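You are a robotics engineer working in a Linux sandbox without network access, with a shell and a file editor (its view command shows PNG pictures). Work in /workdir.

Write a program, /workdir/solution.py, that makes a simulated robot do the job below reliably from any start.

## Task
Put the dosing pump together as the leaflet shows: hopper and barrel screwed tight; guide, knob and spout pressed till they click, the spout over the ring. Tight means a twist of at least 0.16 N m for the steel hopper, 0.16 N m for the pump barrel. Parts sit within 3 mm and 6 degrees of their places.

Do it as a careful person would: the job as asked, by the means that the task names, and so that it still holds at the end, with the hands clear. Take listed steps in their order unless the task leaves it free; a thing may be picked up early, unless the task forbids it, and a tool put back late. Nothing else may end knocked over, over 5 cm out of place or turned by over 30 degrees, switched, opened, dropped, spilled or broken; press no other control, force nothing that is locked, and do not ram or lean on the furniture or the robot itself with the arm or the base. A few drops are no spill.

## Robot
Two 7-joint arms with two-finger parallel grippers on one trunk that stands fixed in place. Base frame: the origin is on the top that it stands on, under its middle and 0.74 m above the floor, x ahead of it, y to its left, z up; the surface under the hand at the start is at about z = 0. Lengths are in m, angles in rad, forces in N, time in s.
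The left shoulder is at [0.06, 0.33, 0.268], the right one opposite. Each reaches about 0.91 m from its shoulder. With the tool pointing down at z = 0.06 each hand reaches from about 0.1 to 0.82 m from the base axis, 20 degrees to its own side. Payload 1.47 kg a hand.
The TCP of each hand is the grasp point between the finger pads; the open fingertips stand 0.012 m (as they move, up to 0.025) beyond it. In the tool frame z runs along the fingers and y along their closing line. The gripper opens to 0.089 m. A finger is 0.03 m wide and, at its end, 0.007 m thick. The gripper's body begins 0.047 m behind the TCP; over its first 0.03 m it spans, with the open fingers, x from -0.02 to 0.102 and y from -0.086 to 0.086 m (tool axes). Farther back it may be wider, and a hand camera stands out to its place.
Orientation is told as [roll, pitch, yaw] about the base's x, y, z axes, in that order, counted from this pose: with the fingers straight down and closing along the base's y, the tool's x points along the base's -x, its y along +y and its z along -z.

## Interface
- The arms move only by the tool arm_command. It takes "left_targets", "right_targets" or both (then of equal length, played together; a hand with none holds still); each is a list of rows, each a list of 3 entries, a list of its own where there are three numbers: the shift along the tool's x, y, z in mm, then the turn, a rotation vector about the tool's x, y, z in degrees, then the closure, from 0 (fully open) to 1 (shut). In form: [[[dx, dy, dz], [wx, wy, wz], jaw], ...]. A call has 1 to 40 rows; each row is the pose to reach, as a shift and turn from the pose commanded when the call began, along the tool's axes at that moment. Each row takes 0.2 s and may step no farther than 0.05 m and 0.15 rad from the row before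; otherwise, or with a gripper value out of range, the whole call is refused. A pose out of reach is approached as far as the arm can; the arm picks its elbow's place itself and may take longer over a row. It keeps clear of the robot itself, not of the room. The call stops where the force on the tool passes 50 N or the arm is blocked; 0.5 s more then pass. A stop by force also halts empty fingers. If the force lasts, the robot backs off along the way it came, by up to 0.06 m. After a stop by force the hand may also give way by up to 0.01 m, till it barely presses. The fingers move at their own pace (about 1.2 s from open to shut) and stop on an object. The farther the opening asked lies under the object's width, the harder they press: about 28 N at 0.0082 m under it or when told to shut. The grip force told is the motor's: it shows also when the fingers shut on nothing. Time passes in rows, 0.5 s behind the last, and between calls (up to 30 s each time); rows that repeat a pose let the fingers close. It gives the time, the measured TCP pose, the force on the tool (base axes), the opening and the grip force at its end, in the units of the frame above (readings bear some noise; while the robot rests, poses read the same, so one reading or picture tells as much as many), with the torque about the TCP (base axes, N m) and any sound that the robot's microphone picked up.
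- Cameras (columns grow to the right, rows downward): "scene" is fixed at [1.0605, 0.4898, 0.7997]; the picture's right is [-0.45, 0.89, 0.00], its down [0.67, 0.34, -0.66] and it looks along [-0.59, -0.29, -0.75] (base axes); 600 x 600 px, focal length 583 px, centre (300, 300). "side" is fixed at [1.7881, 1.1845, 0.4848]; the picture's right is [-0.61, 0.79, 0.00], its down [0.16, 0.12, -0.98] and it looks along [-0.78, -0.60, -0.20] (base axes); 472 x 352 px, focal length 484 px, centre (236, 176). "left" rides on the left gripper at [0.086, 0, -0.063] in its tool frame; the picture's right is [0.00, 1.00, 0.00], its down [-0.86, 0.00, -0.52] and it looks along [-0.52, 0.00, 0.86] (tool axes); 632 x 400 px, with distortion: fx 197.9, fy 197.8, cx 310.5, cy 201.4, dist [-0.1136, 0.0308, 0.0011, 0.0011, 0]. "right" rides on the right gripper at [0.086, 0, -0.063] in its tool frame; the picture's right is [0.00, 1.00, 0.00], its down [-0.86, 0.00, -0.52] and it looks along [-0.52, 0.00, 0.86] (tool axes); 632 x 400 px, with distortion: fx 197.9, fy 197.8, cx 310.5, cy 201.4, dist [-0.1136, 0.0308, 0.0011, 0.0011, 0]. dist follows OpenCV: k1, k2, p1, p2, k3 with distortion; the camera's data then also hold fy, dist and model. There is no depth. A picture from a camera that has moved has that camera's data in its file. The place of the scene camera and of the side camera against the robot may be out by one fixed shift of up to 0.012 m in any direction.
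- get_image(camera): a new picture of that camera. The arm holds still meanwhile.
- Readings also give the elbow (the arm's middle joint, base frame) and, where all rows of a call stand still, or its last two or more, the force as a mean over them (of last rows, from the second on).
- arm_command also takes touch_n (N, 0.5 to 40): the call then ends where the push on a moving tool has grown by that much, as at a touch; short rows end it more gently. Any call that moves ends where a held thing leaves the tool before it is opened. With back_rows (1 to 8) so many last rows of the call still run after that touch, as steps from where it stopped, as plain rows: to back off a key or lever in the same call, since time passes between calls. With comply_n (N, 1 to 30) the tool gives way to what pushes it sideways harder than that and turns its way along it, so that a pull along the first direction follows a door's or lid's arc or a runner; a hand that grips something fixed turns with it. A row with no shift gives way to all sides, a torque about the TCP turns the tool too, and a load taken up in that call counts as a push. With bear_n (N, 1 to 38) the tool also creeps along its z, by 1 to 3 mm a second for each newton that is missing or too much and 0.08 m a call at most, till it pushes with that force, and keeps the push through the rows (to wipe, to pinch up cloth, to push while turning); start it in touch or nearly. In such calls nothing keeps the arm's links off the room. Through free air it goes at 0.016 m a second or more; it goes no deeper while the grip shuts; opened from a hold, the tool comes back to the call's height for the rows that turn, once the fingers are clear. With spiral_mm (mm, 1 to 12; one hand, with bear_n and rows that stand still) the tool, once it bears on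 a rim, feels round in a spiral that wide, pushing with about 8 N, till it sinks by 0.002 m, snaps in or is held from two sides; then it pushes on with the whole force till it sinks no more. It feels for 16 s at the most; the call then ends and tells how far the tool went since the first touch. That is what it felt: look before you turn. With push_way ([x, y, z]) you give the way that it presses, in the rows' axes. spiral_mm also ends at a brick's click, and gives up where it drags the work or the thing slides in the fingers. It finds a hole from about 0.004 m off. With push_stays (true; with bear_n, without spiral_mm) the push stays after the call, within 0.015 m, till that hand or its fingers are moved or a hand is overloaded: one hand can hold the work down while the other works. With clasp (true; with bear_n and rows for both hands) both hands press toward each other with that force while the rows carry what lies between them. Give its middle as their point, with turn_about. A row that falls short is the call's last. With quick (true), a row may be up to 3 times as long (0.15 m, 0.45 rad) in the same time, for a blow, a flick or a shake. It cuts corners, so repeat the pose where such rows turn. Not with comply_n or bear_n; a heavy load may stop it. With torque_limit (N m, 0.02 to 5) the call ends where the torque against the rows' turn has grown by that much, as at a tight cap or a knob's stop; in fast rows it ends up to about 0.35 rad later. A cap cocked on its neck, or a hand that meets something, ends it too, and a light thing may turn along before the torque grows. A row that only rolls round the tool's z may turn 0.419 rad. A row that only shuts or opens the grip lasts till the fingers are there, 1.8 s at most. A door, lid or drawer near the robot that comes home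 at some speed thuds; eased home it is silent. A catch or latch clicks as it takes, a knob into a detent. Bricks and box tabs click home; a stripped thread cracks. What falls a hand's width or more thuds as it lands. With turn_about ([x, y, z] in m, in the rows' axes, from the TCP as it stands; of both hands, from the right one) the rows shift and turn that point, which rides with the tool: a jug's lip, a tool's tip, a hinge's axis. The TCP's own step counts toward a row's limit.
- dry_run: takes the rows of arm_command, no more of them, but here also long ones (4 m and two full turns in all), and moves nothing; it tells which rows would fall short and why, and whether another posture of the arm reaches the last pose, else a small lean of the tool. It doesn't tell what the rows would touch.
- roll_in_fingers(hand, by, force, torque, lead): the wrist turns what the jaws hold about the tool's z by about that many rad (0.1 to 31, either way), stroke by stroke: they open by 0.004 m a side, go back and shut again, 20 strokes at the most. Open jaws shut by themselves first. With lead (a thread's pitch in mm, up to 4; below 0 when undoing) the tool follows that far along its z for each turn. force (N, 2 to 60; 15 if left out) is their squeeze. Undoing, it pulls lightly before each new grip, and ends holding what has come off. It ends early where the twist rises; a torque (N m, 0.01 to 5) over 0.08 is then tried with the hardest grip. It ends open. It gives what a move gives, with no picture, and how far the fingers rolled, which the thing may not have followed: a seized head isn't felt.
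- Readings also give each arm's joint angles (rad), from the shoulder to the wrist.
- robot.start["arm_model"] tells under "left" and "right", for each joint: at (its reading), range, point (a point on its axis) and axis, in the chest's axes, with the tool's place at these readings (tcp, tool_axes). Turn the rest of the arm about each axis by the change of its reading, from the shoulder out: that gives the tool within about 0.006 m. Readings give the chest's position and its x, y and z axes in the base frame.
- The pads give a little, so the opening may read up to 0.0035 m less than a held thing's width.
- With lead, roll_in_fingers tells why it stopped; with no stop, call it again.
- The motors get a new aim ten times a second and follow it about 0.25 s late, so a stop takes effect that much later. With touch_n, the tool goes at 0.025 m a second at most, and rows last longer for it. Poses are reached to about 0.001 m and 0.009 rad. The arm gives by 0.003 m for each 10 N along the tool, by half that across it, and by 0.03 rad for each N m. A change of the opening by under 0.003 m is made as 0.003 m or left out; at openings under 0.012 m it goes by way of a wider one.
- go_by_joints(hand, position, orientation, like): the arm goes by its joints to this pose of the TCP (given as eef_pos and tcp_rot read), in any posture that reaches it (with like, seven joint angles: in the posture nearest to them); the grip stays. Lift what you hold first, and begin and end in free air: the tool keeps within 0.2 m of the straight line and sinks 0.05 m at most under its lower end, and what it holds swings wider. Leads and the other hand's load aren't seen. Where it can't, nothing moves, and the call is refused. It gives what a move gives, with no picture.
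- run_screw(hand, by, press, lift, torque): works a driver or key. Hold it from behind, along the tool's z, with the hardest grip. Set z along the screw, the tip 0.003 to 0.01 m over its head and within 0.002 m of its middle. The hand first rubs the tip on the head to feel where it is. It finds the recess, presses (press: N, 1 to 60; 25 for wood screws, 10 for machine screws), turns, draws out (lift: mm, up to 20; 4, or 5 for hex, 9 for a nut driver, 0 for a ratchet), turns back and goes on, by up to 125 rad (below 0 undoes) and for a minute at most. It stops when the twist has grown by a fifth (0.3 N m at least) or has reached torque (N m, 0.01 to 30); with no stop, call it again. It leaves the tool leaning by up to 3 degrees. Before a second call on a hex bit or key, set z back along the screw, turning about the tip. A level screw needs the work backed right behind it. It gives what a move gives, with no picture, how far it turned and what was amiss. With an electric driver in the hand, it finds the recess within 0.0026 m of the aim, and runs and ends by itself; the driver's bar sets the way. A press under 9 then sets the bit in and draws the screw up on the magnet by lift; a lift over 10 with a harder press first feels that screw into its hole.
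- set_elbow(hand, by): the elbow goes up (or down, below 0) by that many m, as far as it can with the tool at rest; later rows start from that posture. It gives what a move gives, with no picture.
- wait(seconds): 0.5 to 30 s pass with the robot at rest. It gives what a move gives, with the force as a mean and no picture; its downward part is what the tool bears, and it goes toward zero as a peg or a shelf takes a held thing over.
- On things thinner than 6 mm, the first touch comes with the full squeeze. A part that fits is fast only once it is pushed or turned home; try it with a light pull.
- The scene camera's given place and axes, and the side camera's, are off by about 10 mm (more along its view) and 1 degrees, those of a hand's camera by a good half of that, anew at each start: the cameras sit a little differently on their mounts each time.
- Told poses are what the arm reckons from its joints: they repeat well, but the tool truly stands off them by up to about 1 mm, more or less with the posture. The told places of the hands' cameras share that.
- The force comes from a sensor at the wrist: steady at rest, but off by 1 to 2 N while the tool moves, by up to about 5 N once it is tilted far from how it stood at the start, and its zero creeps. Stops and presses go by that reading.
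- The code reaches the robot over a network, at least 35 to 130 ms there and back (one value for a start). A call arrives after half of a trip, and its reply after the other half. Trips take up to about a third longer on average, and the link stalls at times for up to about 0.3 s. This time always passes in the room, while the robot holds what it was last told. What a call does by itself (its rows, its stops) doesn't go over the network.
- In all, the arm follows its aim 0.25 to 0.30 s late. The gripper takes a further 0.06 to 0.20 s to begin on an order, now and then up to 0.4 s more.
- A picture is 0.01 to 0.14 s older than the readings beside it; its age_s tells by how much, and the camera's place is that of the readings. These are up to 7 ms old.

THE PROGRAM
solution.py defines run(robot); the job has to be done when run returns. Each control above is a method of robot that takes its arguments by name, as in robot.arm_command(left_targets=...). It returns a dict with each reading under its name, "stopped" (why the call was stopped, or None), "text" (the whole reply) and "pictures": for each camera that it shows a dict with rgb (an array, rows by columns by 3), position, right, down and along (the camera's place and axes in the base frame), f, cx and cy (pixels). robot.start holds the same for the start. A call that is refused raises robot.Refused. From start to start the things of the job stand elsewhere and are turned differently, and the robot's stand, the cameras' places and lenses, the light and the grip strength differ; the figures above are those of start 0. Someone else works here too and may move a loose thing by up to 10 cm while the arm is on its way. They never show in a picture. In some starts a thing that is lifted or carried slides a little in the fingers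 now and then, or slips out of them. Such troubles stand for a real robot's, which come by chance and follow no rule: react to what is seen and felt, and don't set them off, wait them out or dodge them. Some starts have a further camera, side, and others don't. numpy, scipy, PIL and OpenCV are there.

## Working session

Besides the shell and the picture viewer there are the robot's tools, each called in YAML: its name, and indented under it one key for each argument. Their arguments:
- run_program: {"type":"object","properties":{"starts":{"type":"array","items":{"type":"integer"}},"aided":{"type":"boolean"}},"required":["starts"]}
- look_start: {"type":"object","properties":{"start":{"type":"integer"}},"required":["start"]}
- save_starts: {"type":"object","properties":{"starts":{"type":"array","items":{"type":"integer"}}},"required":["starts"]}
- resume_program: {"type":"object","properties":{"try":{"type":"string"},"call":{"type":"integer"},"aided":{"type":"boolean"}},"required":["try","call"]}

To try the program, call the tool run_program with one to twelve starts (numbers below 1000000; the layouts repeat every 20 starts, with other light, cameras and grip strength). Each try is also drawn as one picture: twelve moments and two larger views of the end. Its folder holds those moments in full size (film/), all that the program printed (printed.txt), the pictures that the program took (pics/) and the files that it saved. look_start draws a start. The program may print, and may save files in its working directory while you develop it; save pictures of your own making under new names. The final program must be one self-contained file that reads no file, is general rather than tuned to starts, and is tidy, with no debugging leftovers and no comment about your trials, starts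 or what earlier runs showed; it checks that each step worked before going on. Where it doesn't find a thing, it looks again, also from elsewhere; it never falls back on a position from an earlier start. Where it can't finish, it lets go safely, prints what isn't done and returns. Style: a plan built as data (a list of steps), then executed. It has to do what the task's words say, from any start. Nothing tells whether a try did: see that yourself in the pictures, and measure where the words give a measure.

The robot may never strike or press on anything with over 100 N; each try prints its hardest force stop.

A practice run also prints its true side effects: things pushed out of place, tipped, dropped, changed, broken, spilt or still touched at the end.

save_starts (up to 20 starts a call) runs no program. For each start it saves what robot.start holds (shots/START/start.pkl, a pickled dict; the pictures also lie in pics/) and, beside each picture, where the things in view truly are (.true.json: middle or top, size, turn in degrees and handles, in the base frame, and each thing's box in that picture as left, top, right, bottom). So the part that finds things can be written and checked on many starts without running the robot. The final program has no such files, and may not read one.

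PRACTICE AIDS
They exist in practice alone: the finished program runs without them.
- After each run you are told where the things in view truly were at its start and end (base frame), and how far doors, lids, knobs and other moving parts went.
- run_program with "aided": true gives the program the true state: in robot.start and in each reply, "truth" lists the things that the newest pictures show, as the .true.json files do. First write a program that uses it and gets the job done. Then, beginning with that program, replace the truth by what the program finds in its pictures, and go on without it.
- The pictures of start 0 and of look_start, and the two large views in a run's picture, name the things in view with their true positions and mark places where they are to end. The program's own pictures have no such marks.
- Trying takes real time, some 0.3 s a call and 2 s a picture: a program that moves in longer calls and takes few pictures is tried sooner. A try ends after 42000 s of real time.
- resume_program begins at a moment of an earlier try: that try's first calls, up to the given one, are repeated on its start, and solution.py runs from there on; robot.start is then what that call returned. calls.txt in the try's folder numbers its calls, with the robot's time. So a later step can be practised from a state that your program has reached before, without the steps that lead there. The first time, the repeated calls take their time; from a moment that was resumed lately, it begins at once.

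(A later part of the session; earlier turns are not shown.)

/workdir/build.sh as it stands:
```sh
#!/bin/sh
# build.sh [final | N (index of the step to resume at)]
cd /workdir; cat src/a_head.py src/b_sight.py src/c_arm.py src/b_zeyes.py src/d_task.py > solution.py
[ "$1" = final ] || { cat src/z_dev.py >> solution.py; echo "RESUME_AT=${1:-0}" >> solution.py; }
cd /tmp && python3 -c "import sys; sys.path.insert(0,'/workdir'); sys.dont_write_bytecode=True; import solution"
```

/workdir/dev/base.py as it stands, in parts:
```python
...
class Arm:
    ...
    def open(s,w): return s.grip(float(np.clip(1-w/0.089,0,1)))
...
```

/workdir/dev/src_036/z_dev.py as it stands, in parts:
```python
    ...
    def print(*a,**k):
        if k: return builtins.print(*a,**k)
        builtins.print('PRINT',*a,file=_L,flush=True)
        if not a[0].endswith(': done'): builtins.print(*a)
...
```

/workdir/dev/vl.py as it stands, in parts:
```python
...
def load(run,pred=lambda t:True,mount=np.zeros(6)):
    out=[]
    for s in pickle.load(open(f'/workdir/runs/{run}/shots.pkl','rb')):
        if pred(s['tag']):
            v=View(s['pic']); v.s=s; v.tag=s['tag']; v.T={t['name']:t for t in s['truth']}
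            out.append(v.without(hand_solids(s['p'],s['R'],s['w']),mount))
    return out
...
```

```bash
cd /workdir && sed -n 300,530p src/d_task.py; cat src/z_dev.py; cat dev/sum.sh
```

```text
            unslid = self.carried().moved(z=self.hold.slide)
            rise, share = self.eyes.rise(SHAPES[self.step.part], unslid, [view], np.arange(-0.012, 0.001, 0.002))
            if share > SEEN:
                self.hold = replace(self.hold, slide=-rise if rise < -0.0012 else 0.0)
        return around

    def over_seat(self, z, yaw, aside=(0.0, 0.0)):
        """What puts the carried part over its seat at a height, as Pose.putting takes it."""
        seat, grip = self.seat(z), self.hold.grip
        yaw = grip.pose(seat, yaw).yaw
        return self.hold.foot, seat.foot + turn(0, 0, yaw) @ [*aside, 0.0], yaw, grip.tilt

    def carry(self):
        """Brings the part to just over its seat; gives the views of the pump that it went by."""
        arm, entry = self.arm, self.step.entry + min(self.step.slack, 0.006)
        for _ in range(3):
            yaw = self.choose_seat_grip([self.hold.grip])[1].yaw
            self.go_to_lookout(yaw, self.hold.grip.tilt)
            views = [self.watch()]
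            if self.spot(PUMP, views) > 0.01:
                continue
            self.travel(Pose.putting(*self.over_seat(entry + 0.012, yaw)))
            views.append(self.watch())
            if self.spot(PUMP, views) < 0.005:
                arm.bring(*self.over_seat(entry + 0.005, yaw))
                return views
        raise Trouble("the pump does not stay in one place")

    def sink(self):
        """Lowers the carried part until it touches, slowly at first; tells how far over its seat it is then."""
        arm, step = self.arm, self.step
        for most, stride in ((0.014 + step.slack / 2, 0.0007), (0.1, 0.002)):
            drop = min(most, self.carried().foot[2] - step.loose + 0.003)
            if drop < stride or not arm.go(arm.aim.shifted(-drop * UP), stride=stride, touch_n=3):
                break
        self.check_hold()
        return self.carried().foot[2] - step.loose

    def gauge(self):
        """Measures how far the carried part has slid, by setting its foot on the rim of the seat."""
        arm, step = self.arm, self.step
        arm.must_go(arm.aim.shifted((step.entry - step.loose + 0.004) * UP))
        arm.bring(*self.over_seat(self.carried().foot[2], arm.aim.yaw, (0.008, 0.0)), within=0.001)
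        self.hold = replace(self.hold, slide=self.hold.slide + self.sink() + step.loose - step.entry)

    def lower(self, views):
        """Lowers the part into its seat. Where it lands on a rim, looks again and tries a little to the side."""
        arm, step = self.arm, self.step
        cell, gaps = (0.0, 0.0), {}
        for count in range(PECKS):
            gap = self.sink()
            if gap > step.slack + 0.002 and count % 4 == 0:
                self.spot(PUMP, [*views, self.watch()])
                gap = self.carried().foot[2] - step.loose
            if gap <= step.slack + 0.002:
                self.seated = self.felt = True
                return
            gaps = {tried: high for tried, high in gaps.items() if high < gap + 0.004} | {cell: gap}
            cell = next_feeler(gaps)
            if step.gauged and count % 8 == 3:
                self.gauge()
            arm.must_go(arm.aim.shifted(0.004 * UP))
            arm.bring(*self.over_seat(self.carried().foot[2], arm.aim.yaw, cell))
        raise Trouble("it does not go into its seat")

    # Fixing it there

    def inspect(self, z):
        """Checks by sight that the part stands in its seat at a height; tells where it is."""
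        arm, step = self.arm, self.step
        part = SHAPES[step.part].beside(self.things[PUMP].shape.shifted((*-np.array(step.seat), -z)))
        for look_again in (False, True):
            if look_again or not self.is_over_seat():
                self.go_to_lookout(arm.aim.yaw - look_again * 0.8 * np.sign(arm.aim.yaw - easy_yaw(arm.place)))
            view = self.eyes.look()
            self.spot(PUMP, [view.without(SHAPES[step.part].solids(self.seat(z)), self.eyes.mount)])
            rise = swing = 0.0
            if step.is_round:
                rise, share = self.eyes.rise(part, self.seat(z), [view], np.arange(-0.006, 0.013, 0.002))
            else:
                swing, share = self.eyes.swing(part, self.seat(z), [view])
            is_seen = share > (GLIMPSED if self.felt else SEEN) and rise > step.home - z - 0.004
            if is_seen and rise < 0.003 + step.slack / 4 and abs(swing) < np.radians(5 if self.fixed else 20):
                return self.seat(z).moved(z=min(rise, 0.0), yaw=swing)
        if not self.fixed:
            self.seated = self.felt = False
            self.places.pop(step.part, None)
            if is_seen:
                self.places[step.part] = self.seat(z).moved(z=rise, yaw=swing)
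        raise Trouble("it is not seen sitting in its seat")

    def screw(self):
        """Turns the part down its thread, stroke by stroke, until it is tight."""
        arm, step = self.arm, self.step
        place = self.inspect(step.loose)
        grip = self.go_over_seat(step.grips[:1]).pose(place, 0.0).place
        lowest = grip - (place.foot[2] - step.home) * UP
        opening = step.width + RELEASE
        low, high = self.choose_stroke(lowest, opening)
        arm.must_go(replace(arm.aim, place=at_height(arm.aim.place, grip[2] + 0.05)), Pose(grip + 0.05 * UP, high, 0.0))
        arm.set_opening(opening)
        arm.bring(np.zeros(3), grip + 0.03 * UP, high, 0.0, 0.001)
        arm.must_go(arm.aim.shifted(-0.03 * UP), touch_n=6)
        for _ in range(int(7 * PI / (high - low)) + 3):
            arm.bring(np.zeros(3), grip, high, 0.0, 0.001)
            idle = arm.twist
            arm.set_opening(0)
            self.check_hold()
            sink = (high - low) / (2 * PI) * THREAD_PITCH
            if not arm.go(Pose(arm.aim.place - sink * UP, low, 0.0), torque_limit=0.08) and self.tighten(low, idle):
                self.fixed = True
                return self.let_go()
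            grip = at_height(grip, max(lowest[2], grip[2] - (high - arm.aim.yaw) / (2 * PI) * THREAD_PITCH))
            arm.set_opening(opening)
        raise Trouble("it does not come tight")

    def tighten(self, low, idle):
        """Turns on in small steps, reading the twist at rest; tells whether that came to be tight."""
        arm, twists = self.arm, [0.0]
        while arm.aim.yaw > low - 0.05 and len(twists) < 30 and (len(twists) < 6 or max(twists[-3:]) > 0.06):
            arm.must_go(Pose(arm.aim.place, arm.aim.yaw - 0.035, 0.0), dwell=2)
            twists.append(arm.twist - idle)
            if min(twists[-2:]) >= TIGHT or twists[-1] >= 1.5 * TIGHT:
                return True
        return False

    def press(self):
        """Sets the fingertips on the part, turns it to face the right way and presses ever harder till it snaps home."""
        arm, step = self.arm, self.step
        place = self.inspect(step.loose)
        grip = self.go_over_seat(step.presses)
        pose = grip.pose(replace(place, foot=self.seat(step.loose).foot), arm.aim.yaw)
        arm.set_opening(grip.opening)
        arm.bring(np.zeros(3), pose.place + 0.02 * UP, pose.yaw, pose.tilt)
        arm.go(arm.aim.shifted(-0.02 * UP), stride=0.002, touch_n=4)
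        if not step.is_round:
            arm.set_opening(0)
            if abs(arm.width - grip.width) > 0.003:
                raise Trouble("the fingers did not get hold of it")
            arm.must_go(grip.pose(self.seat(step.loose), pose.yaw), swing=0.05, dwell=1)
        if arm.go(arm.aim.shifted(-0.012 * UP), stride=0.002, touch_n=4):
            raise Trouble("the fingertips did not meet it")
        for force in (10, 18, 25, 31, 38, 38):
            if not arm.snapped:
                arm.push_down(force)
        if not arm.snapped:
            arm.push_on()
        self.fixed = arm.snapped
        arm.relax()
        if not self.fixed:
            raise Trouble("it does not click")
        self.let_go()
        arm.set_opening(step.grips[0].opening)

    # Whole steps

    def attempt(self):
        """Does whatever is left of the step, and checks the outcome."""
        step = self.step
        if not self.seated:
            self.fetch()
            self.lower(self.carry())
            self.let_go()
        if step.screwed and not self.fixed:
            self.screw()
        if step.presses and not self.fixed:
            self.press()
        self.inspect(step.home)

    def recover(self):
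        """Gets the hand clear after a trouble, with the part if it still holds that."""
        arm, step = self.arm, self.step
        if self.hold and arm.width > step.width / 2:
            arm.go(arm.aim.shifted(max(0.01, step.entry + 0.015 - self.carried().foot[2]) * UP), stride=0.02)
            return
        if self.hold and PUMP in self.places:
            self.seated = np.linalg.norm((self.carried().foot - self.seat(0.0).foot)[:2]) < 0.005
        self.let_go()

    def do(self, step):
        self.step, self.hold, self.bad_yaws = step, None, []
        self.seated = self.felt = self.fixed = self.arm.snapped = False
        for attempts_left in reversed(range(ATTEMPTS)):
            try:
                self.attempt()
                break
            except Trouble as trouble:
                print(f"{step.part}: {trouble}")
                self.recover()
                if not attempts_left:
                    raise
        self.add_to_pump(step)

    def add_to_pump(self, step):
        del self.things[step.part]
        self.places.pop(step.part, None)
        pump = self.things[PUMP]
        self.things[PUMP] = replace(pump, shape=pump.shape + SHAPES[step.part].shifted((*step.seat, step.home)))
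        if step.part == "hopper lid":
            self.things[PUMP] = replace(self.things[PUMP], mark=SHAPES[step.part], marked_at=(*step.seat, step.home))

    def withdraw(self):
        """Sets a part that is still held back where it stood, and takes the hand clear of the pump."""
        arm = self.arm
        if self.hold:
            self.set_down([self.places[self.step.part]], self.hold.grip)
        arm.go(replace(arm.aim, place=at_height(arm.aim.place, max(arm.aim.place[2], OVER_THE_PUMP + 0.06))).drawn_in())


def run(robot):
    right = Arm(robot, "right", robot.start)
    job = None
    to_do = list(PLAN)
    try:
        right.go(Pose(at_height(right.place, RIGHT_HAND_REST[2]), 0.0, 0.0), Pose(np.array(RIGHT_HAND_REST), 0.0, 0.0))
        job = Assembly(Arm(robot, "left", right.reading))
        while to_do:
            job.do(to_do[0])
            print(f"{to_do.pop(0).part}: done")
    except Trouble as trouble:
        print(f"Not done: {', '.join(step.part for step in to_do)} ({trouble})")
    try:
        job and job.withdraw()
    except Trouble as trouble:
        print(f"The hand is not clear of the work ({trouble})")


# ---- development logging
import functools,time as _t
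_L=open('log.txt','w'); _S={'n':0,'T':{},'pic':0}
def _log(*a): print(*a,file=_L,flush=True)
def _r(x,k=1000): return np.round(np.array(x,float)*k,1).tolist()
def _truth(o):
    t=o.get('truth') or []
    for x in (t['things'] if isinstance(t,dict) else t): _S['T'][x['name']]=x
def _tr(name):
    t=_S['T'].get('dosing pump base' if name==PUMP else name)
    return '' if not t else 'TRUE %s y%s t%s z%s'%(_r(t['centre'][:2]),t['yaw'],t['tilt'],_r(t['foot_top_z']))
def _wrap(cls,name,after=None):
    f=getattr(cls,name)
    @functools.wraps(f)
    def g(s,*a,**k):
        if not after: _log('#%d %s'%(_S['n'],name), s.step.part if name=='attempt' else '')
        o=f(s,*a,**k)
        if after: after(s,o,*a,**k)
        return o
    setattr(cls,name,g)
def _cmd(s,o,rows,**k):
    l=s.reading; _truth(l); j=_S.get('job')
    if (k and ('touch_n' not in k or len(rows)<9)) or l['stopped'] or 'heard' in l['text'] or 'reach' in l['text']:
        ex=[x[:110] for x in l['text'].split('\n') if not x.startswith(('left_','right_','chest','clock','left joints','stopped'))]
        _log('   #%d t%.0f'%(_S['n'],l['clock']),' '.join('%s=%s'%(a[:6],b) for a,b in k.items() if a!='push_way'),'p',_r(s.place),'rot',np.round(s.read('tcp_rot'),2).tolist(),'F',_r(s.force,1),'Tz %.2f w%.1f'%(s.twist,1000*s.width),'foot %s'%_r(j.carried().foot) if j and j.hold else '',(l['stopped'] or '')[13:50],ex or '')
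_wrap(Arm,'command',_cmd)
_wrap(Arm,'raise_elbow',lambda s,o:_log('    elbow',np.round(s.read('elbow'),2).tolist(),np.round(s.read('joint angles'),2).tolist()))
_wrap(Eyes,'follow',lambda s,o,sh,p,v:_S.get('quiet') or _log('     follow',len(v),_r(o[0].foot),'y%.1f'%np.degrees(o[0].yaw),'share %.2f'%o[1]))
_wrap(Eyes,'rise',lambda s,o,*a:_log('     rise %.1f share %.2f'%(1000*o[0],o[1]),_tr(_S['job'].step.part)))
_wrap(Eyes,'swing',lambda s,o,*a:_log('     swing %.1f share %.2f'%(np.degrees(o[0]),o[1]),_tr(_S['job'].step.part)))
_find=Eyes.find
def _f(s,*a):
    _S['quiet']=1; o=_find(s,*a); _S['quiet']=0; _log('     FIND',_r(o[0].foot),'y%.1f'%np.degrees(o[0].yaw),'LYING'*int(o[0].is_lying),'share %.2f'%o[1]); return o
Eyes.find=_f
_wrap(Assembly,'spot',lambda s,o,n,v:_log('    spot',n,'pic',_S['pic'],'moved %.1f'%(1000*o),_tr(n)))
_wrap(Assembly,'sink',lambda s,o:_log('    DOWN' if o<=s.step.slack+.002 else '    RIM',s.step.part,_r(s.carried().foot),'seat',_r(s.seat(s.step.loose).foot),_tr(s.step.part)))
_wrap(Assembly,'choose_grip',lambda s,o:_log('    grip tilt',o[0].tilt,o[0].facing,'swivel %.2f'%(o[1].yaw-easy_yaw(o[1].place))))
_wrap(Assembly,'tighten',lambda s,o,l,idle:_log('    tighten',o,'%.2f'%(s.arm.twist-idle)))
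_take=Assembly.take
def _tk(s,*a):
    f=s.arm.force; _take(s,*a); _log('    weight %.2f'%(f-s.arm.force)[2],_tr(s.step.part))
Assembly.take=_tk
_wrap(Eyes,'calibrate',lambda s,o,*a:_log('  mount',_r(s.mount)))
for _n in 'attempt survey take set_down gauge carry lower inspect screw press recover withdraw'.split(): _wrap(Assembly,_n)
_init=Assembly.__init__
def _i(s,arm):
    _init(s,arm); _S['job']=s
    for st in _SKIP: s.add_to_pump(st)
Assembly.__init__=_i
_run=run; _SKIP=[]
def run(robot):
    global PLAN,print
    _truth(robot.start)
    for name in('arm_command','dry_run','get_image','set_elbow'):
        def w(f=getattr(robot,name),name=name,**k):
            _S['n']+=1
            if _S['n']>1500: raise RuntimeError('too many calls')
            o=f(**k)
            if name=='get_image': _S['pic']+=1; _truth(o)
            if name=='dry_run' and 'every row is in' not in o['text']: _log('    dry:',o['text'][:260].replace('\n',' | '))
            return o
        setattr(robot,name,w)
    import builtins
    def print(*a,**k):
        if k: return builtins.print(*a,**k)
        builtins.print('PRINT',*a,file=_L,flush=True)
        if not a[0].endswith(': done'): builtins.print(*a)
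    if robot.start['clock']>1: _SKIP[:]=PLAN[:RESUME_AT]; PLAN=PLAN[RESUME_AT:]
    _run(robot); _log('end calls',_S['n'],'t',_S['job'].arm.reading['clock'],'cpu %.0f'%_t.process_time())
#!/bin/sh
# sum.sh RUN : compact summary of the logs of a run
for d in /workdir/runs/$1_*; do python3 - $d <<'P'
import sys,re,collections
L=open(sys.argv[1]+'/log.txt').read().split('\n'); rim=collections.Counter(); other=[]; part=''; F=[]
for l in L:
    m=re.search(r'attempt \w+ (\w+)',l)
    if m: part=m.group(1)
    if ' RIM ' in l: rim[part]+=1
    m=re.search(r'bear_n=(\d+).*snap',l)
    if m: F.append(m.group(1))
    m=re.search(r'moved ([\d.]+)',l)
    if m and float(m.group(1))>2.5: other.append('%s:moved %s'%(part,m.group(1)))
    if 'dry:' in l: other.append(part+':dry')
    if 'survey' in l and '#1 ' not in l: other.append('survey')
    if 'left the' in l or 'thud' in l: other.append(part+':LEFT/thud')
    if 'FIND' in l and part!='valve': other.append(part+':find')
print(sys.argv[1].split('/')[-1],'rims',dict(rim),'clicks',F,dict(collections.Counter(other)),[l for l in L if l.startswith('end')])
P
done
```

```bash
cd /workdir && ./build.sh final && grep -n "truth\|open(" solution.py; cat dev/t4.py dev/t5.py dev/drop.py dev/pl.py dev/r4.py; df -h /workdir | tail -1
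```

```text
exec(open('/workdir/dev/pl.py').read())
def survey_of(run):
    k=int(re.search(r'SURVEY from pic (\d+)',open(f'/workdir/runs/{run}/log.txt').read()).group(1))
    return [pic(run,i) for i in range(k,k+9)], json.load(open(f'/workdir/runs/{run}/truth.json'))
if __name__=='__main__':
    ims=[]; cache={}
    for run,name in [('0','steel hopper'),('6','steel hopper'),('0','pump barrel'),('2','pump piston'),('0','hopper lid'),('0','rod guide'),('6','piston knob'),('2','filling spout')]:
        run='039_start'+run
        if run not in cache: cache[run]=survey_of(run)
        V,T=cache[run]; c=np.array(T[name]['centre']); m=mount_of(run)
        def q(v):
            p=v.pixels(c,m); return np.linalg.norm(v.place-c)*(1+abs(p-310-200j)/400)+(v.clear[v.cells(p)]==0)
        for v in sorted(V,key=q)[:2]:
            p=v.pixels(c,m); r=int(0.075*198/np.linalg.norm(v.place-c))
            ims.append(cv2.resize(cv2.getRectSubPix(v.rgb,(2*r,2*r),(float(p.real),float(p.imag))),(300,300),interpolation=cv2.INTER_CUBIC)[...,::-1])
    sheet(ims,4); print(T['steel hopper'])
"""offline: finding fallen parts"""
exec(open('/workdir/dev/t4.py').read().split("if __name__")[0])
from multiprocessing import Pool
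CASES=[('0','steel hopper'),('6','steel hopper'),('17','steel hopper'),('2','steel hopper'),('0','pump barrel'),('8','pump barrel'),('6','pump barrel'),('0','pump piston'),('2','pump piston'),('6','pump piston'),('8','pump piston'),
 ('0','hopper lid'),('17','hopper lid'),('6','hopper lid'),('0','rod guide'),('2','rod guide'),('6','rod guide'),('8','rod guide'),('17','rod guide'),('0','piston knob'),('2','piston knob'),('6','piston knob'),('17','piston knob'),('0','inlet valve'),('6','inlet valve'),('17','inlet valve'),('8','inlet valve'),
 ('0','filling spout'),('2','filling spout'),('6','filling spout'),('8','filling spout'),('17','filling spout')]
def one(case):
    cv2.setNumThreads(1)
    run,name='039_start'+case[0],case[1]; V,T=survey_of(run); e=eyes(run); t=time.time(); step=[s for s in PLAN if s.part==name][0]
    th=fallen(step); c=np.array(T[name]['centre'])
    area=WORK_AREA if WIDE else (*c[:2]-.07,*c[:2]+.07)
    p,s=e.find(th,area,V); mid=p.world(th.shape.top/2*UP)
    v=min(V,key=lambda v:np.linalg.norm(v.place-c)*(1+abs(v.pixels(c,e.mount)-310-200j)/400)+(v.clear[v.cells(v.pixels(c,e.mount))]==0))
    k=int(np.clip(1.3*np.linalg.norm(v.place-c)/max(th.shape.top,.05),3,8))
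    return '%-3s %-13s err %s lean %.0f true %s share %.2f %.0fs'%(case[0],name,(1000*(mid-c)).round(1),np.degrees(p.lean),T[name]['tilt'],s,time.time()-t),draw(v,[(th.shape,p)],e.mount,k,360)
WIDE='wide' in sys.argv
if __name__=='__main__':
    keys=[a for a in sys.argv[1:] if a!='wide']
    R=Pool(4).map(one,[c for c in CASES if not keys or any(k in c[1] for k in keys)],1)
    print('\n'.join(r[0] for r in R)); sheet([r[1] for r in R],4)

def run(robot):
    import json
    _truth(robot.start)
    for name in('arm_command','get_image','wait'):
        def w(f=getattr(robot,name),name=name,**k):
            _S['n']+=1; o=f(**k); _truth(o)
            if name=='get_image': _S['pic']+=1
            return o
        setattr(robot,name,w)
    right = Arm(robot, "right", robot.start)
    right.go(Pose(at_height(right.place, RIGHT_HAND_REST[2]), 0.0, 0.0), Pose(np.array(RIGHT_HAND_REST), 0.0, 0.0))
    job = Assembly(Arm(robot, "left", right.reading)); arm=job.arm
    rng=np.random.default_rng(int(1e4*robot.start['left_eef_pos'][0]+1e4*robot.start['right_eef_pos'][2]))
    for step in PLAN:
        job.step,job.hold=step,None
        try:
            job.pick()
            yaw=job.choose_seat_grip([job.hold.grip])[1].yaw
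            goal=Pose(job.seat(OVER_THE_PUMP+job.hang()).foot+0.06*level(yaw),yaw,job.hold.grip.tilt*step.is_round).drawn_in()
            poses=arm.way(job.route(arm.aim,goal),0.04,0.13)[:22]
            k=rng.integers(1,max(2,len(poses)-3)); rows=arm.rows(poses)
            for r in rows[k:]: r[2]=arm.jaw_for(step.width+0.016)
            arm.command(rows); arm.jaw=rows[-1][2]; arm.resume()
            _log('DROP',step.part,'at',_r(poses[k].place))
        except Trouble as e:
            _log('PRINT',step.part,e); arm.set_opening(min(.089,step.width+.02)); arm.resume(); arm.go(arm.aim.shifted(.05*UP))
        job.hold=None; job.places.pop(step.part,None)
    arm.set_opening(0.035); robot.wait(seconds=5); _log('SURVEY from pic',_S['pic']+1)
    for n,(x, y, z, swivel, tilt) in enumerate(VIEWPOINTS):
        place = np.array([x, y, z]); pose = Pose(place, easy_yaw(place) + swivel, tilt).drawn_in()
        arm.must_go(pose) if n else job.travel(pose)
        job.eyes.look()
    for s in PLAN: _log('END',s.part,_tr(s.part))
    json.dump(_S['T'],open('truth.json','w'))
"""load(run) -> views of a run's left pictures (fingers masked), with the run's final mount"""
import sys,glob,json,re,time; sys.dont_write_bytecode=True
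from PIL import Image
exec(''.join(open(f'/workdir/src/{n}.py').read() for n in ('a_head','b_sight','c_arm','b_zeyes')),globals())
np.set_printoptions(precision=1,suppress=True,linewidth=190)
def hand_solids(p,R,w):
    tip,h=fingertip(w),w/2
    links=([(h,tip),(h+.007,tip),(h+.012,tip-.03),(h,tip-.035)],[(h,tip-.03),(h+.013,tip-.025),(h+.038,tip-.04),(h+.045,tip-.06),(.07,-.05),(h,-.05)],[(0,-.04),(.09,-.04),(0,-.06),(.09,-.06)])
    return [p+np.array([(x,side*y,z) for y,z in link for x in (-.015,.015)])@R.T for link in links for side in (-1,1)]
def mount_of(run):
    return np.array(eval(re.findall(r'mount (\[.*\])',open(f'/workdir/runs/{run}/log.txt').read())[-1]))/1000
def pic(run,k,w=0.035):
    """k = 'pic' number of the log"""
    f=sorted(glob.glob(f'/workdir/runs/{run}/pics/*_left.png'),key=lambda f:int(f.split('/')[-1].split('_')[0]))[k]
    p=json.load(open(f[:-4]+'.json')); p['rgb']=np.array(Image.open(f).convert('RGB')); v=View(p)
    c,s=.8555,.5178; R=v.axes@np.array([[0,1,0],[-c,0,-s],[-s,0,c]])
    v.tcp=v.place-R@CAMERA_PLACE; v.R=R
    return v.without(hand_solids(v.tcp,R,w),mount_of(run))
def eyes(run):
    e=Eyes(None); e.mount=mount_of(run); return e
def draw(v,items,mount,k=4,box=None):
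    im=cv2.resize(v.rgb,None,fx=k,fy=k,interpolation=cv2.INTER_CUBIC)[...,::-1].copy()
    m=cv2.resize(v.clear,None,fx=k,fy=k,interpolation=cv2.INTER_NEAREST)==0; im[m]=im[m]//2+np.array([0,0,60],np.uint8)
    P=[]
    for shape,place in items:
        _,px,n=v.outline(shape,place,mount); P+=list(px)
        for p in px: cv2.circle(im,(int(((p.real+.5)*k-.5)*16),int(((p.imag+.5)*k-.5)*16)),14,(0,0,255),-1,cv2.LINE_AA,4)
    if box:
        c=np.mean(P); x=int(np.clip(c.real*k-box/2,0,im.shape[1]-box)); y=int(np.clip(c.imag*k-box/2,0,im.shape[0]-box)); im=im[y:y+box,x:x+box]
    return im
def sheet(ims,cols,out='/workdir/view/c.png'):
    h,w=ims[0].shape[:2]; rows=-(-len(ims)//cols); W=np.zeros((rows*h,cols*w,3),np.uint8)
    for i,im in enumerate(ims): W[i//cols*h:i//cols*h+im.shape[0],i%cols*w:i%cols*w+im.shape[1]]=im
    cv2.imwrite(out,W)
"""offline: which grips serve a toppled valve, over layouts and random places"""
import sys; sys.path.insert(0,'/workdir/dev'); sys.dont_write_bytecode=True
import os,collections; os.chdir('/tmp')
exec(''.join(open('/workdir/src/'+f).read() for f in ('a_head.py','b_sight.py','c_arm.py','b_zeyes.py','d_task.py')))
from lay import layout
class A:
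    aim=Pose(np.array([.4,.3,.3]),3.,0.)
    def can_go(s,*a): return True
def job(n):
    T=layout(n); j=Assembly(A())
    for name,th in j.things.items():
        t=T['dosing pump base' if name==PUMP else name]; c=np.array(t['centre'][:2]); y=np.radians(t['yaw'])
        if 'spout' in name: c=c-.023*level(y-PI/2)[:2]
        j.places[name]=standing([*c,th.z],y)
    j.step=PLAN[0]; return j,T
if __name__=='__main__':
    j,T=job(17); p=standing([.728,.2366,.0137],np.radians(-153),VALVE_LEAN)
    for g in PLAN[0].righting:
        for sw in(-PI,PI):
            q=g.pose(p,easy_yaw(p.foot)+sw); print('w%.3f tilt %.2f yaw %.2f room %.1f leeway %.1f %.1f'%(g.width,q.tilt,q.yaw,1000*j.clearance(q,g.opening),1000*q.leeway,1000*q.shifted(.06*UP).leeway))
    rng=np.random.default_rng(0); C=collections.Counter()
    for n in range(20):
        if n==9: continue
        j,T=job(n); v=j.places['inlet valve']; tr={'size':[.17,.22]}; trp=standing(v.world(np.array([-.045,.065,0])),v.yaw)
        k=0
        while k<20:
            a=rng.uniform(0,2*PI); f=v.foot+rng.uniform(.04,.1)*level(a); p=standing(at_height(f,.0137),a-PI/2,VALVE_LEAN)
            ends=p.world(np.array([[0,0,0],[0,0,.028]])); P=j.posts('inlet valve')
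            if (np.abs(trp.local(ends)[:,:2])>np.array(tr['size'][:2])/2-.015).any() or (np.linalg.norm(ends[:,None,:2]-P[:,:2],axis=2)-P[:,3]).min()<.015: continue
            k+=1; ok=[bool(j.grip_poses(g,p)) for g in PLAN[0].righting]
            C['right' if ok[0] else 'relay%d'%ok.index(True) if any(ok) else 'none']+=1
        j.hold=Hold(np.zeros(3),PLAN[0].righting[0])
        up=sum(bool(j.grip_poses(PLAN[0].righting[0],standing(v.foot,y))) for y in HEADINGS)
        lay=[sum(bool(j.grip_poses(PLAN[0].righting[0],s.moved(*v.foot[:2]))) and bool(j.grip_poses(g,s.moved(*v.foot[:2]))) for s in j.things['inlet valve'].toppled) for g in PLAN[0].righting[1:]]
        print(n,'stand',up,'relay',lay,end=' | ')
    print(C)
/dev/vda        252G  2.9G   79G   4% /
```

run_program:
  starts: [60,61,62,63]

```text
start 60: the program ran to its end; ended at 1575 s after 1104 calls; force stops 0; side effects: none; picture: runs/040_start60/film.png
truly, at the start (base frame, m): dosing pump base middle [0.517, 0.175, 0.045], turned 13.0 degrees; inlet valve middle [0.754, 0.334, 0.018], turned 174.0 degrees; pump piston middle [0.325, 0.17, 0.056], turned 180.0 degrees; hopper lid middle [0.832, 0.311, 0.018], turned 174.0 degrees; steel hopper middle [0.816, 0.207, 0.053], turned 174.0 degrees; pump barrel middle [0.245, 0.17, 0.042], turned 180.0 degrees; rod guide middle [0.327, 0.235, 0.012], turned 180.0 degrees; piston knob middle [0.327, 0.302, 0.016], turned 180.0 degrees; filling spout middle [0.25, 0.298, 0.052], turned 180.0 degrees; dosing pump leaflet middle [0.645, -0.049, 0.133], turned 170.0 degrees; washed pump tray middle [0.285, 0.23, 0.02], turned 180.0 degrees
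truly, at the end (base frame, m): dosing pump base middle [0.517, 0.157, 0.045], turned 20.0 degrees; inlet valve middle [0.452, 0.154, 0.092], turned 157.0 degrees; pump piston middle [0.518, 0.179, 0.13], turned -107.0 degrees; hopper lid middle [0.452, 0.154, 0.183], turned 161.0 degrees; steel hopper middle [0.452, 0.154, 0.127], turned 177.0 degrees; pump barrel middle [0.518, 0.178, 0.116], turned -111.0 degrees; rod guide middle [0.518, 0.178, 0.152], turned -95.0 degrees; piston knob middle [0.518, 0.179, 0.186], turned -131.0 degrees; filling spout middle [0.234, 0.331, 0.007], turned -103.0 degrees; washed pump tray middle [0.462, 0.283, 0.024], turned 111.0 degrees
inlet valve: done
steel hopper: done
hopper lid: done
pump barrel: done
pump piston: done
rod guide: done
piston knob: done
filling spout: the pump base is not where it was
filling spout: it does not go into its seat
filling spout: it does not go into its seat
filling spout: it does not go into its seat
filling spout: it does not go into its seat
Not done: filling spout (it does not go into its seat)

start 61: the program ran to its end; ended at 635 s after 375 calls; force stops 0; side effects: none; picture: runs/040_start61/film.png
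truly, at the start (base frame, m): dosing pump base middle [0.491, 0.206, 0.045], turned -104.0 degrees; inlet valve middle [0.713, 0.304, 0.018], turned 170.0 degrees; pump piston middle [0.325, 0.17, 0.056], turned 180.0 degrees; hopper lid middle [0.789, 0.276, 0.018], turned 170.0 degrees; steel hopper middle [0.766, 0.173, 0.053], turned 170.0 degrees; pump barrel middle [0.245, 0.17, 0.042], turned 180.0 degrees; rod guide middle [0.327, 0.235, 0.012], turned 180.0 degrees; piston knob middle [0.327, 0.302, 0.016], turned 180.0 degrees; filling spout middle [0.25, 0.298, 0.052], turned 180.0 degrees; dosing pump leaflet middle [0.525, -0.097, 0.133], turned 171.0 degrees; washed pump tray middle [0.285, 0.23, 0.02], turned 180.0 degrees
truly, at the end (base frame, m): dosing pump base middle [0.491, 0.205, 0.045], turned -104.0 degrees; inlet valve middle [0.526, 0.26, 0.092], turned 161.0 degrees; pump piston middle [0.509, 0.193, 0.13], turned 108.0 degrees; hopper lid middle [0.525, 0.26, 0.183], turned 166.0 degrees; steel hopper middle [0.525, 0.261, 0.127], turned -177.0 degrees; pump barrel middle [0.508, 0.193, 0.116], turned 125.0 degrees; rod guide middle [0.508, 0.193, 0.152], turned 131.0 degrees; piston knob middle [0.509, 0.193, 0.186], turned 84.0 degrees; filling spout middle [0.472, 0.142, 0.091], turned -104.0 degrees; dosing pump leaflet middle [0.525, -0.097, 0.133], turned 171.0 degrees; washed pump tray middle [0.285, 0.23, 0.02], turned -180.0 degrees; washed hopper tray middle [0.746, 0.233, 0.006], turned 170.0 degrees
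inlet valve: done
steel hopper: done
hopper lid: done
pump barrel: done
pump piston: done
rod guide: done
piston knob: done
filling spout: done

start 62: the program ran to its end; ended at 651 s after 378 calls; force stops 0; side effects: none; picture: runs/040_start62/film.png
truly, at the start (base frame, m): dosing pump base middle [0.506, 0.285, 0.045], turned 144.0 degrees; inlet valve middle [0.712, 0.292, 0.018], turned -178.0 degrees; pump piston middle [0.325, 0.17, 0.056], turned 180.0 degrees; hopper lid middle [0.793, 0.281, 0.018], turned -178.0 degrees; steel hopper middle [0.792, 0.175, 0.053], turned -178.0 degrees; pump barrel middle [0.245, 0.17, 0.042], turned 180.0 degrees; rod guide middle [0.327, 0.235, 0.012], turned 180.0 degrees; piston knob middle [0.327, 0.302, 0.016], turned 180.0 degrees; filling spout middle [0.25, 0.298, 0.052], turned -180.0 degrees; dosing pump leaflet middle [0.414, -0.06, 0.133], turned 174.0 degrees; washed pump tray middle [0.285, 0.23, 0.02], turned 180.0 degrees; washed hopper tray middle [0.76, 0.229, 0.006], turned -178.0 degrees
truly, at the end (base frame, m): dosing pump base middle [0.506, 0.285, 0.045], turned 144.0 degrees; inlet valve middle [0.544, 0.232, 0.092], turned 177.0 degrees; pump piston middle [0.488, 0.274, 0.13], turned -4.0 degrees; hopper lid middle [0.544, 0.232, 0.183], turned 175.0 degrees; steel hopper middle [0.544, 0.233, 0.127], turned -168.0 degrees; pump barrel middle [0.487, 0.274, 0.116], turned 16.0 degrees; rod guide middle [0.487, 0.274, 0.152], turned 18.0 degrees; piston knob middle [0.488, 0.274, 0.186], turned -75.0 degrees; filling spout middle [0.453, 0.326, 0.091], turned 145.0 degrees; washed pump tray middle [0.285, 0.23, 0.02], turned 180.0 degrees; dosing pump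 leaflet middle [0.414, -0.06, 0.133], turned 174.0 degrees
inlet valve: done
steel hopper: done
hopper lid: done
pump barrel: done
pump piston: done
rod guide: done
piston knob: done
filling spout: done

start 63: the program ran to its end; ended at 751 s after 446 calls; force stops 0; side effects: none; picture: runs/040_start63/film.png
truly, at the start (base frame, m): dosing pump base middle [0.539, 0.261, 0.045], turned 80.0 degrees; inlet valve middle [0.732, 0.305, 0.018], turned 168.0 degrees; pump piston middle [0.325, 0.17, 0.056], turned 180.0 degrees; hopper lid middle [0.807, 0.274, 0.018], turned 168.0 degrees; steel hopper middle [0.78, 0.172, 0.053], turned 168.0 degrees; pump barrel middle [0.245, 0.17, 0.042], turned 180.0 degrees; rod guide middle [0.327, 0.235, 0.012], turned 180.0 degrees; piston knob middle [0.327, 0.302, 0.016], turned 180.0 degrees; filling spout middle [0.25, 0.298, 0.052], turned 180.0 degrees; dosing pump leaflet middle [0.616, -0.08, 0.133], turned 170.0 degrees; washed pump tray middle [0.285, 0.23, 0.02], turned 180.0 degrees
truly, at the end (base frame, m): dosing pump base middle [0.539, 0.261, 0.045], turned 80.0 degrees; inlet valve middle [0.508, 0.203, 0.092], turned 65.0 degrees; pump piston middle [0.521, 0.272, 0.13], turned -66.0 degrees; hopper lid middle [0.508, 0.202, 0.183], turned 156.0 degrees; steel hopper middle [0.508, 0.203, 0.127], turned 160.0 degrees; pump barrel middle [0.52, 0.272, 0.116], turned -49.0 degrees; rod guide middle [0.52, 0.272, 0.152], turned -47.0 degrees; piston knob middle [0.521, 0.272, 0.186], turned -94.0 degrees; filling spout middle [0.553, 0.325, 0.091], turned 80.0 degrees; washed pump tray middle [0.285, 0.23, 0.02], turned -180.0 degrees; washed hopper tray middle [0.762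, 0.232, 0.006], turned 168.0 degrees
inlet valve: the inlet valve is not where it was
inlet valve: done
steel hopper: done
hopper lid: done
pump barrel: done
pump piston: done
rod guide: done
piston knob: done
filling spout: done
```

View /workdir/runs/040_start60/film.png

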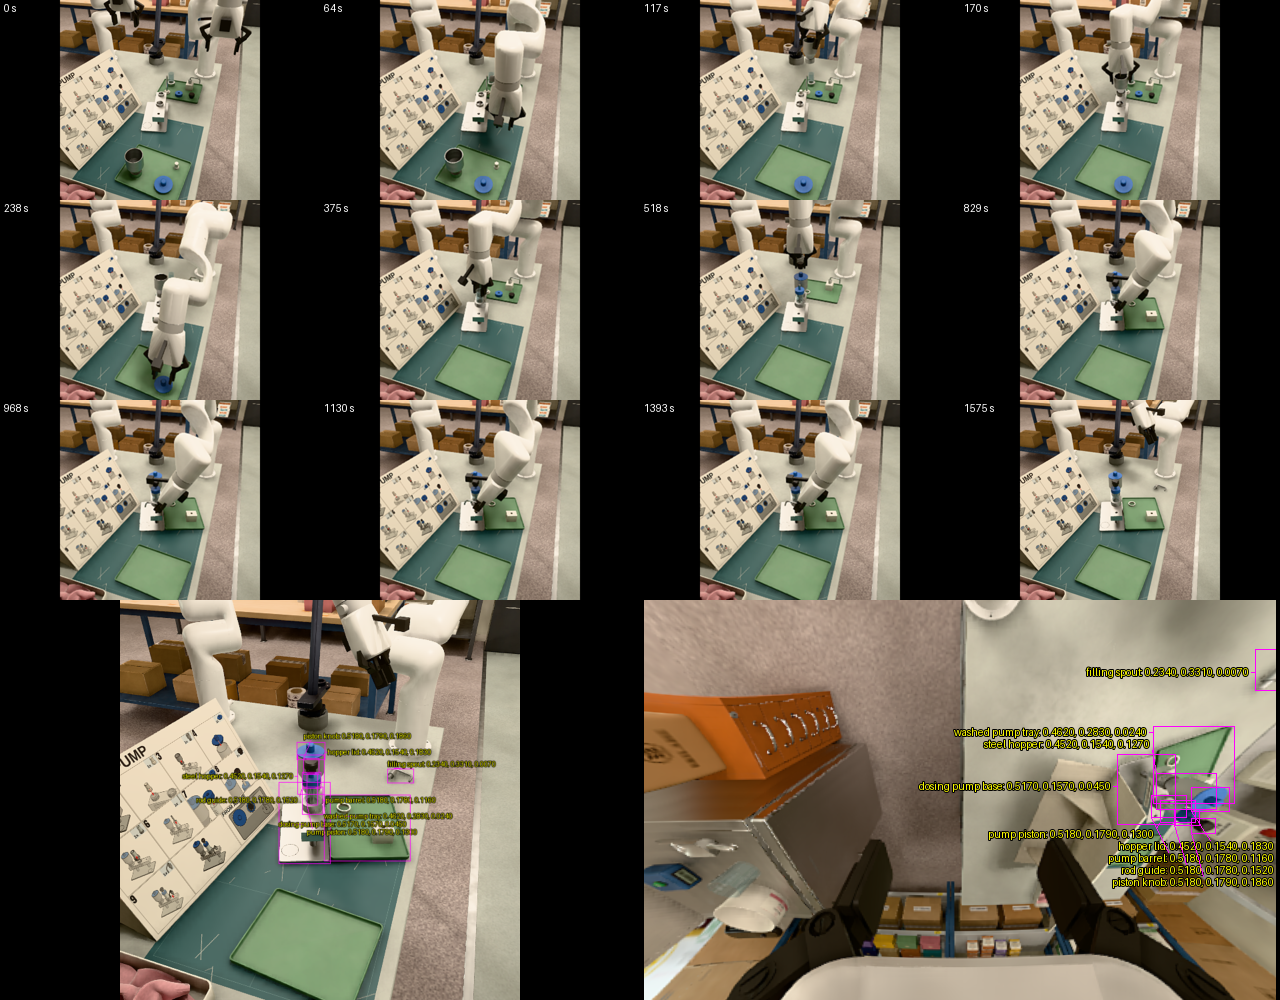

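```bash
cd /workdir/runs/040_start60 && ls . film | head -40; ls pics | tail -5; ls pics | wc -l; head -5 calls.txt; wc -l calls.txt
```

```text
.:
calls.txt
film
film.png
pics
printed.txt
solution.py

film:
00_0s.png
01_64s.png
02_117s.png
03_170s.png
04_238s.png
05_375s.png
06_518s.png
07_829s.png
08_968s.png
09_1130s.png
10_1393s.png
11_1575s.png
971_left.png
974_left.json
974_left.png
996_left.json
996_left.png
208
1 3.2 s arm_command
2 6.6 s arm_command
3 6.6 s get_image
4 10.1 s arm_command
5 10.2 s get_image
1104 calls.txt
```

```bash
cd /workdir/runs/040_start60 && awk '$2>535 && $2<680' calls.txt | tr '\n' ';' | cut -c1-3500; echo; ls pics | grep png | sort -n | tr '\n' ' '; python3 - <<'E'
import json,glob
fs=sorted(glob.glob('pics/*_left.json'),key=lambda f:int(f.split('/')[-1].split('_')[0]))
for f in fs:
    n=int(f.split('/')[-1].split('_')[0])
    if 310<n<400:
        d=json.load(open(f)); print(n,[round(x,3) for x in d['position']],[round(x,2) for x in d['along']])
E
```

```text
313 535.1 s arm_command;314 537.7 s arm_command;315 539.5 s arm_command;316 541.3 s arm_command;317 543.1 s arm_command;318 544.9 s arm_command;319 546.6 s arm_command;320 547.6 s arm_command;321 548.8 s arm_command;322 549.9 s arm_command;323 551.3 s arm_command;324 551.4 s get_image;325 551.8 s dry_run;326 556.0 s arm_command;327 557.5 s set_elbow;328 557.5 s get_image;329 558.9 s arm_command;330 558.9 s get_image;331 560.3 s arm_command;332 561.3 s arm_command;333 562.3 s arm_command;334 563.2 s arm_command;335 564.2 s arm_command;336 566.0 s arm_command;337 567.4 s arm_command;338 568.9 s arm_command;339 569.0 s dry_run;340 574.2 s arm_command;341 576.8 s arm_command;342 576.8 s get_image;343 582.8 s arm_command;344 585.6 s arm_command;345 585.6 s get_image;346 588.1 s arm_command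;347 588.1 s get_image;348 590.0 s arm_command;349 590.0 s get_image;350 592.0 s arm_command;351 592.1 s get_image;352 594.6 s arm_command;353 594.7 s get_image;354 597.5 s arm_command;355 597.6 s get_image;356 600.3 s arm_command;357 600.3 s get_image;358 603.2 s arm_command;359 603.3 s get_image;360 606.1 s arm_command;361 606.2 s get_image;362 636.3 s dry_run;363 638.1 s arm_command;364 638.1 s get_image;365 641.2 s arm_command;366 641.3 s get_image;367 643.4 s arm_command;368 644.4 s arm_command;369 645.4 s arm_command;370 646.3 s arm_command;371 650.2 s arm_command;372 650.3 s get_image;373 652.6 s arm_command;374 653.5 s arm_command;375 655.7 s arm_command;376 656.5 s arm_command;377 657.5 s arm_command;378 658.5 s arm_command;379 659.4 s arm_command;380 660.4 s arm_command;381 661.4 s arm_command;382 663.9 s arm_command;383 664.7 s arm_command;384 665.6 s arm_command;385 666.6 s arm_command;386 667.6 s arm_command;387 668.6 s arm_command;388 669.5 s arm_command;389 672.0 s arm_command;390 672.8 s arm_command;391 673.8 s arm_command;392 676.1 s arm_command;393 676.2 s get_image;394 678.4 s arm_command;395 679.4 s arm_command;

000_left.png 000_right.png 000_scene.png 000_side.png 004_left.png 006_left.png 009_left.png 011_left.png 013_left.png 016_left.png 018_left.png 021_left.png 023_left.png 029_left.png 031_left.png 040_left.png 042_left.png 055_left.png 060_left.png 062_left.png 074_left.png 076_left.png 086_left.png 140_left.png 144_left.png 146_left.png 156_left.png 159_left.png 168_left.png 173_left.png 175_left.png 185_left.png 187_left.png 195_left.png 257_left.png 261_left.png 263_left.png 271_left.png 273_left.png 283_left.png 287_left.png 289_left.png 301_left.png 303_left.png 313_left.png 325_left.png 329_left.png 331_left.png 341_left.png 343_left.png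 351_left.png 365_left.png 369_left.png 371_left.png 384_left.png 387_left.png 389_left.png 391_left.png 393_left.png 395_left.png 397_left.png 399_left.png 401_left.png 403_left.png 407_left.png 409_left.png 415_left.png 437_left.png 455_left.png 481_left.png 501_left.png 528_left.png 553_left.png 578_left.png 607_left.png 609_left.png 616_left.png 634_left.png 656_left.png 677_left.png 692_left.png 715_left.png 738_left.png 761_left.png 784_left.png 786_left.png 789_left.png 810_left.png 832_left.png 855_left.png 876_left.png 897_left.png 923_left.png 947_left.png 969_left.png 971_left.png 974_left.png 996_left.png 1021_left.png 1042_left.png 1067_left.png 1090_left.png 1115_left.png 1137_left.png 313 [0.602, 0.217, 0.284] [-0.5, -0.12, -0.86]
325 [0.602, 0.217, 0.298] [-0.5, -0.12, -0.86]
329 [0.327, 0.301, 0.212] [-0.51, 0.06, -0.86]
331 [0.412, 0.291, 0.135] [-0.52, 0.05, -0.86]
341 [0.544, 0.202, 0.317] [-0.5, -0.12, -0.86]
343 [0.602, 0.216, 0.286] [-0.5, -0.12, -0.86]
351 [0.602, 0.217, 0.317] [-0.5, -0.13, -0.86]
365 [0.603, 0.217, 0.336] [-0.5, -0.13, -0.86]
369 [0.25, 0.275, 0.246] [-0.0, -0.0, -1.0]
371 [0.257, 0.304, 0.209] [-0.0, -0.0, -1.0]
384 [0.573, 0.183, 0.334] [0.04, 0.52, -0.86]
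387 [0.368, 0.245, 0.357] [0.12, 0.2, -0.97]
389 [0.336, 0.158, 0.342] [-0.17, 0.29, -0.94]
391 [0.5, 0.201, 0.35] [-0.23, 0.07, -0.97]
393 [0.713, 0.264, 0.357] [-0.14, 0.01, -0.99]
395 [0.692, 0.273, 0.351] [-0.13, -0.2, -0.97]
397 [0.476, 0.279, 0.328] [0.37, -0.36, -0.86]
399 [0.556, 0.277, 0.327] [-0.22, -0.47, -0.85]
```

```bash
cd /workdir/runs/040_start60 && python3 - <<'E'
import cv2,numpy as np
ims=[cv2.imread(f'pics/{n}_left.png') for n in (369,371,384,387,389,391)]
cv2.imwrite('/workdir/view/c.png',np.vstack([np.hstack(ims[i:i+2]) for i in (0,2,4)]))
E
```

```text
(no output)
```

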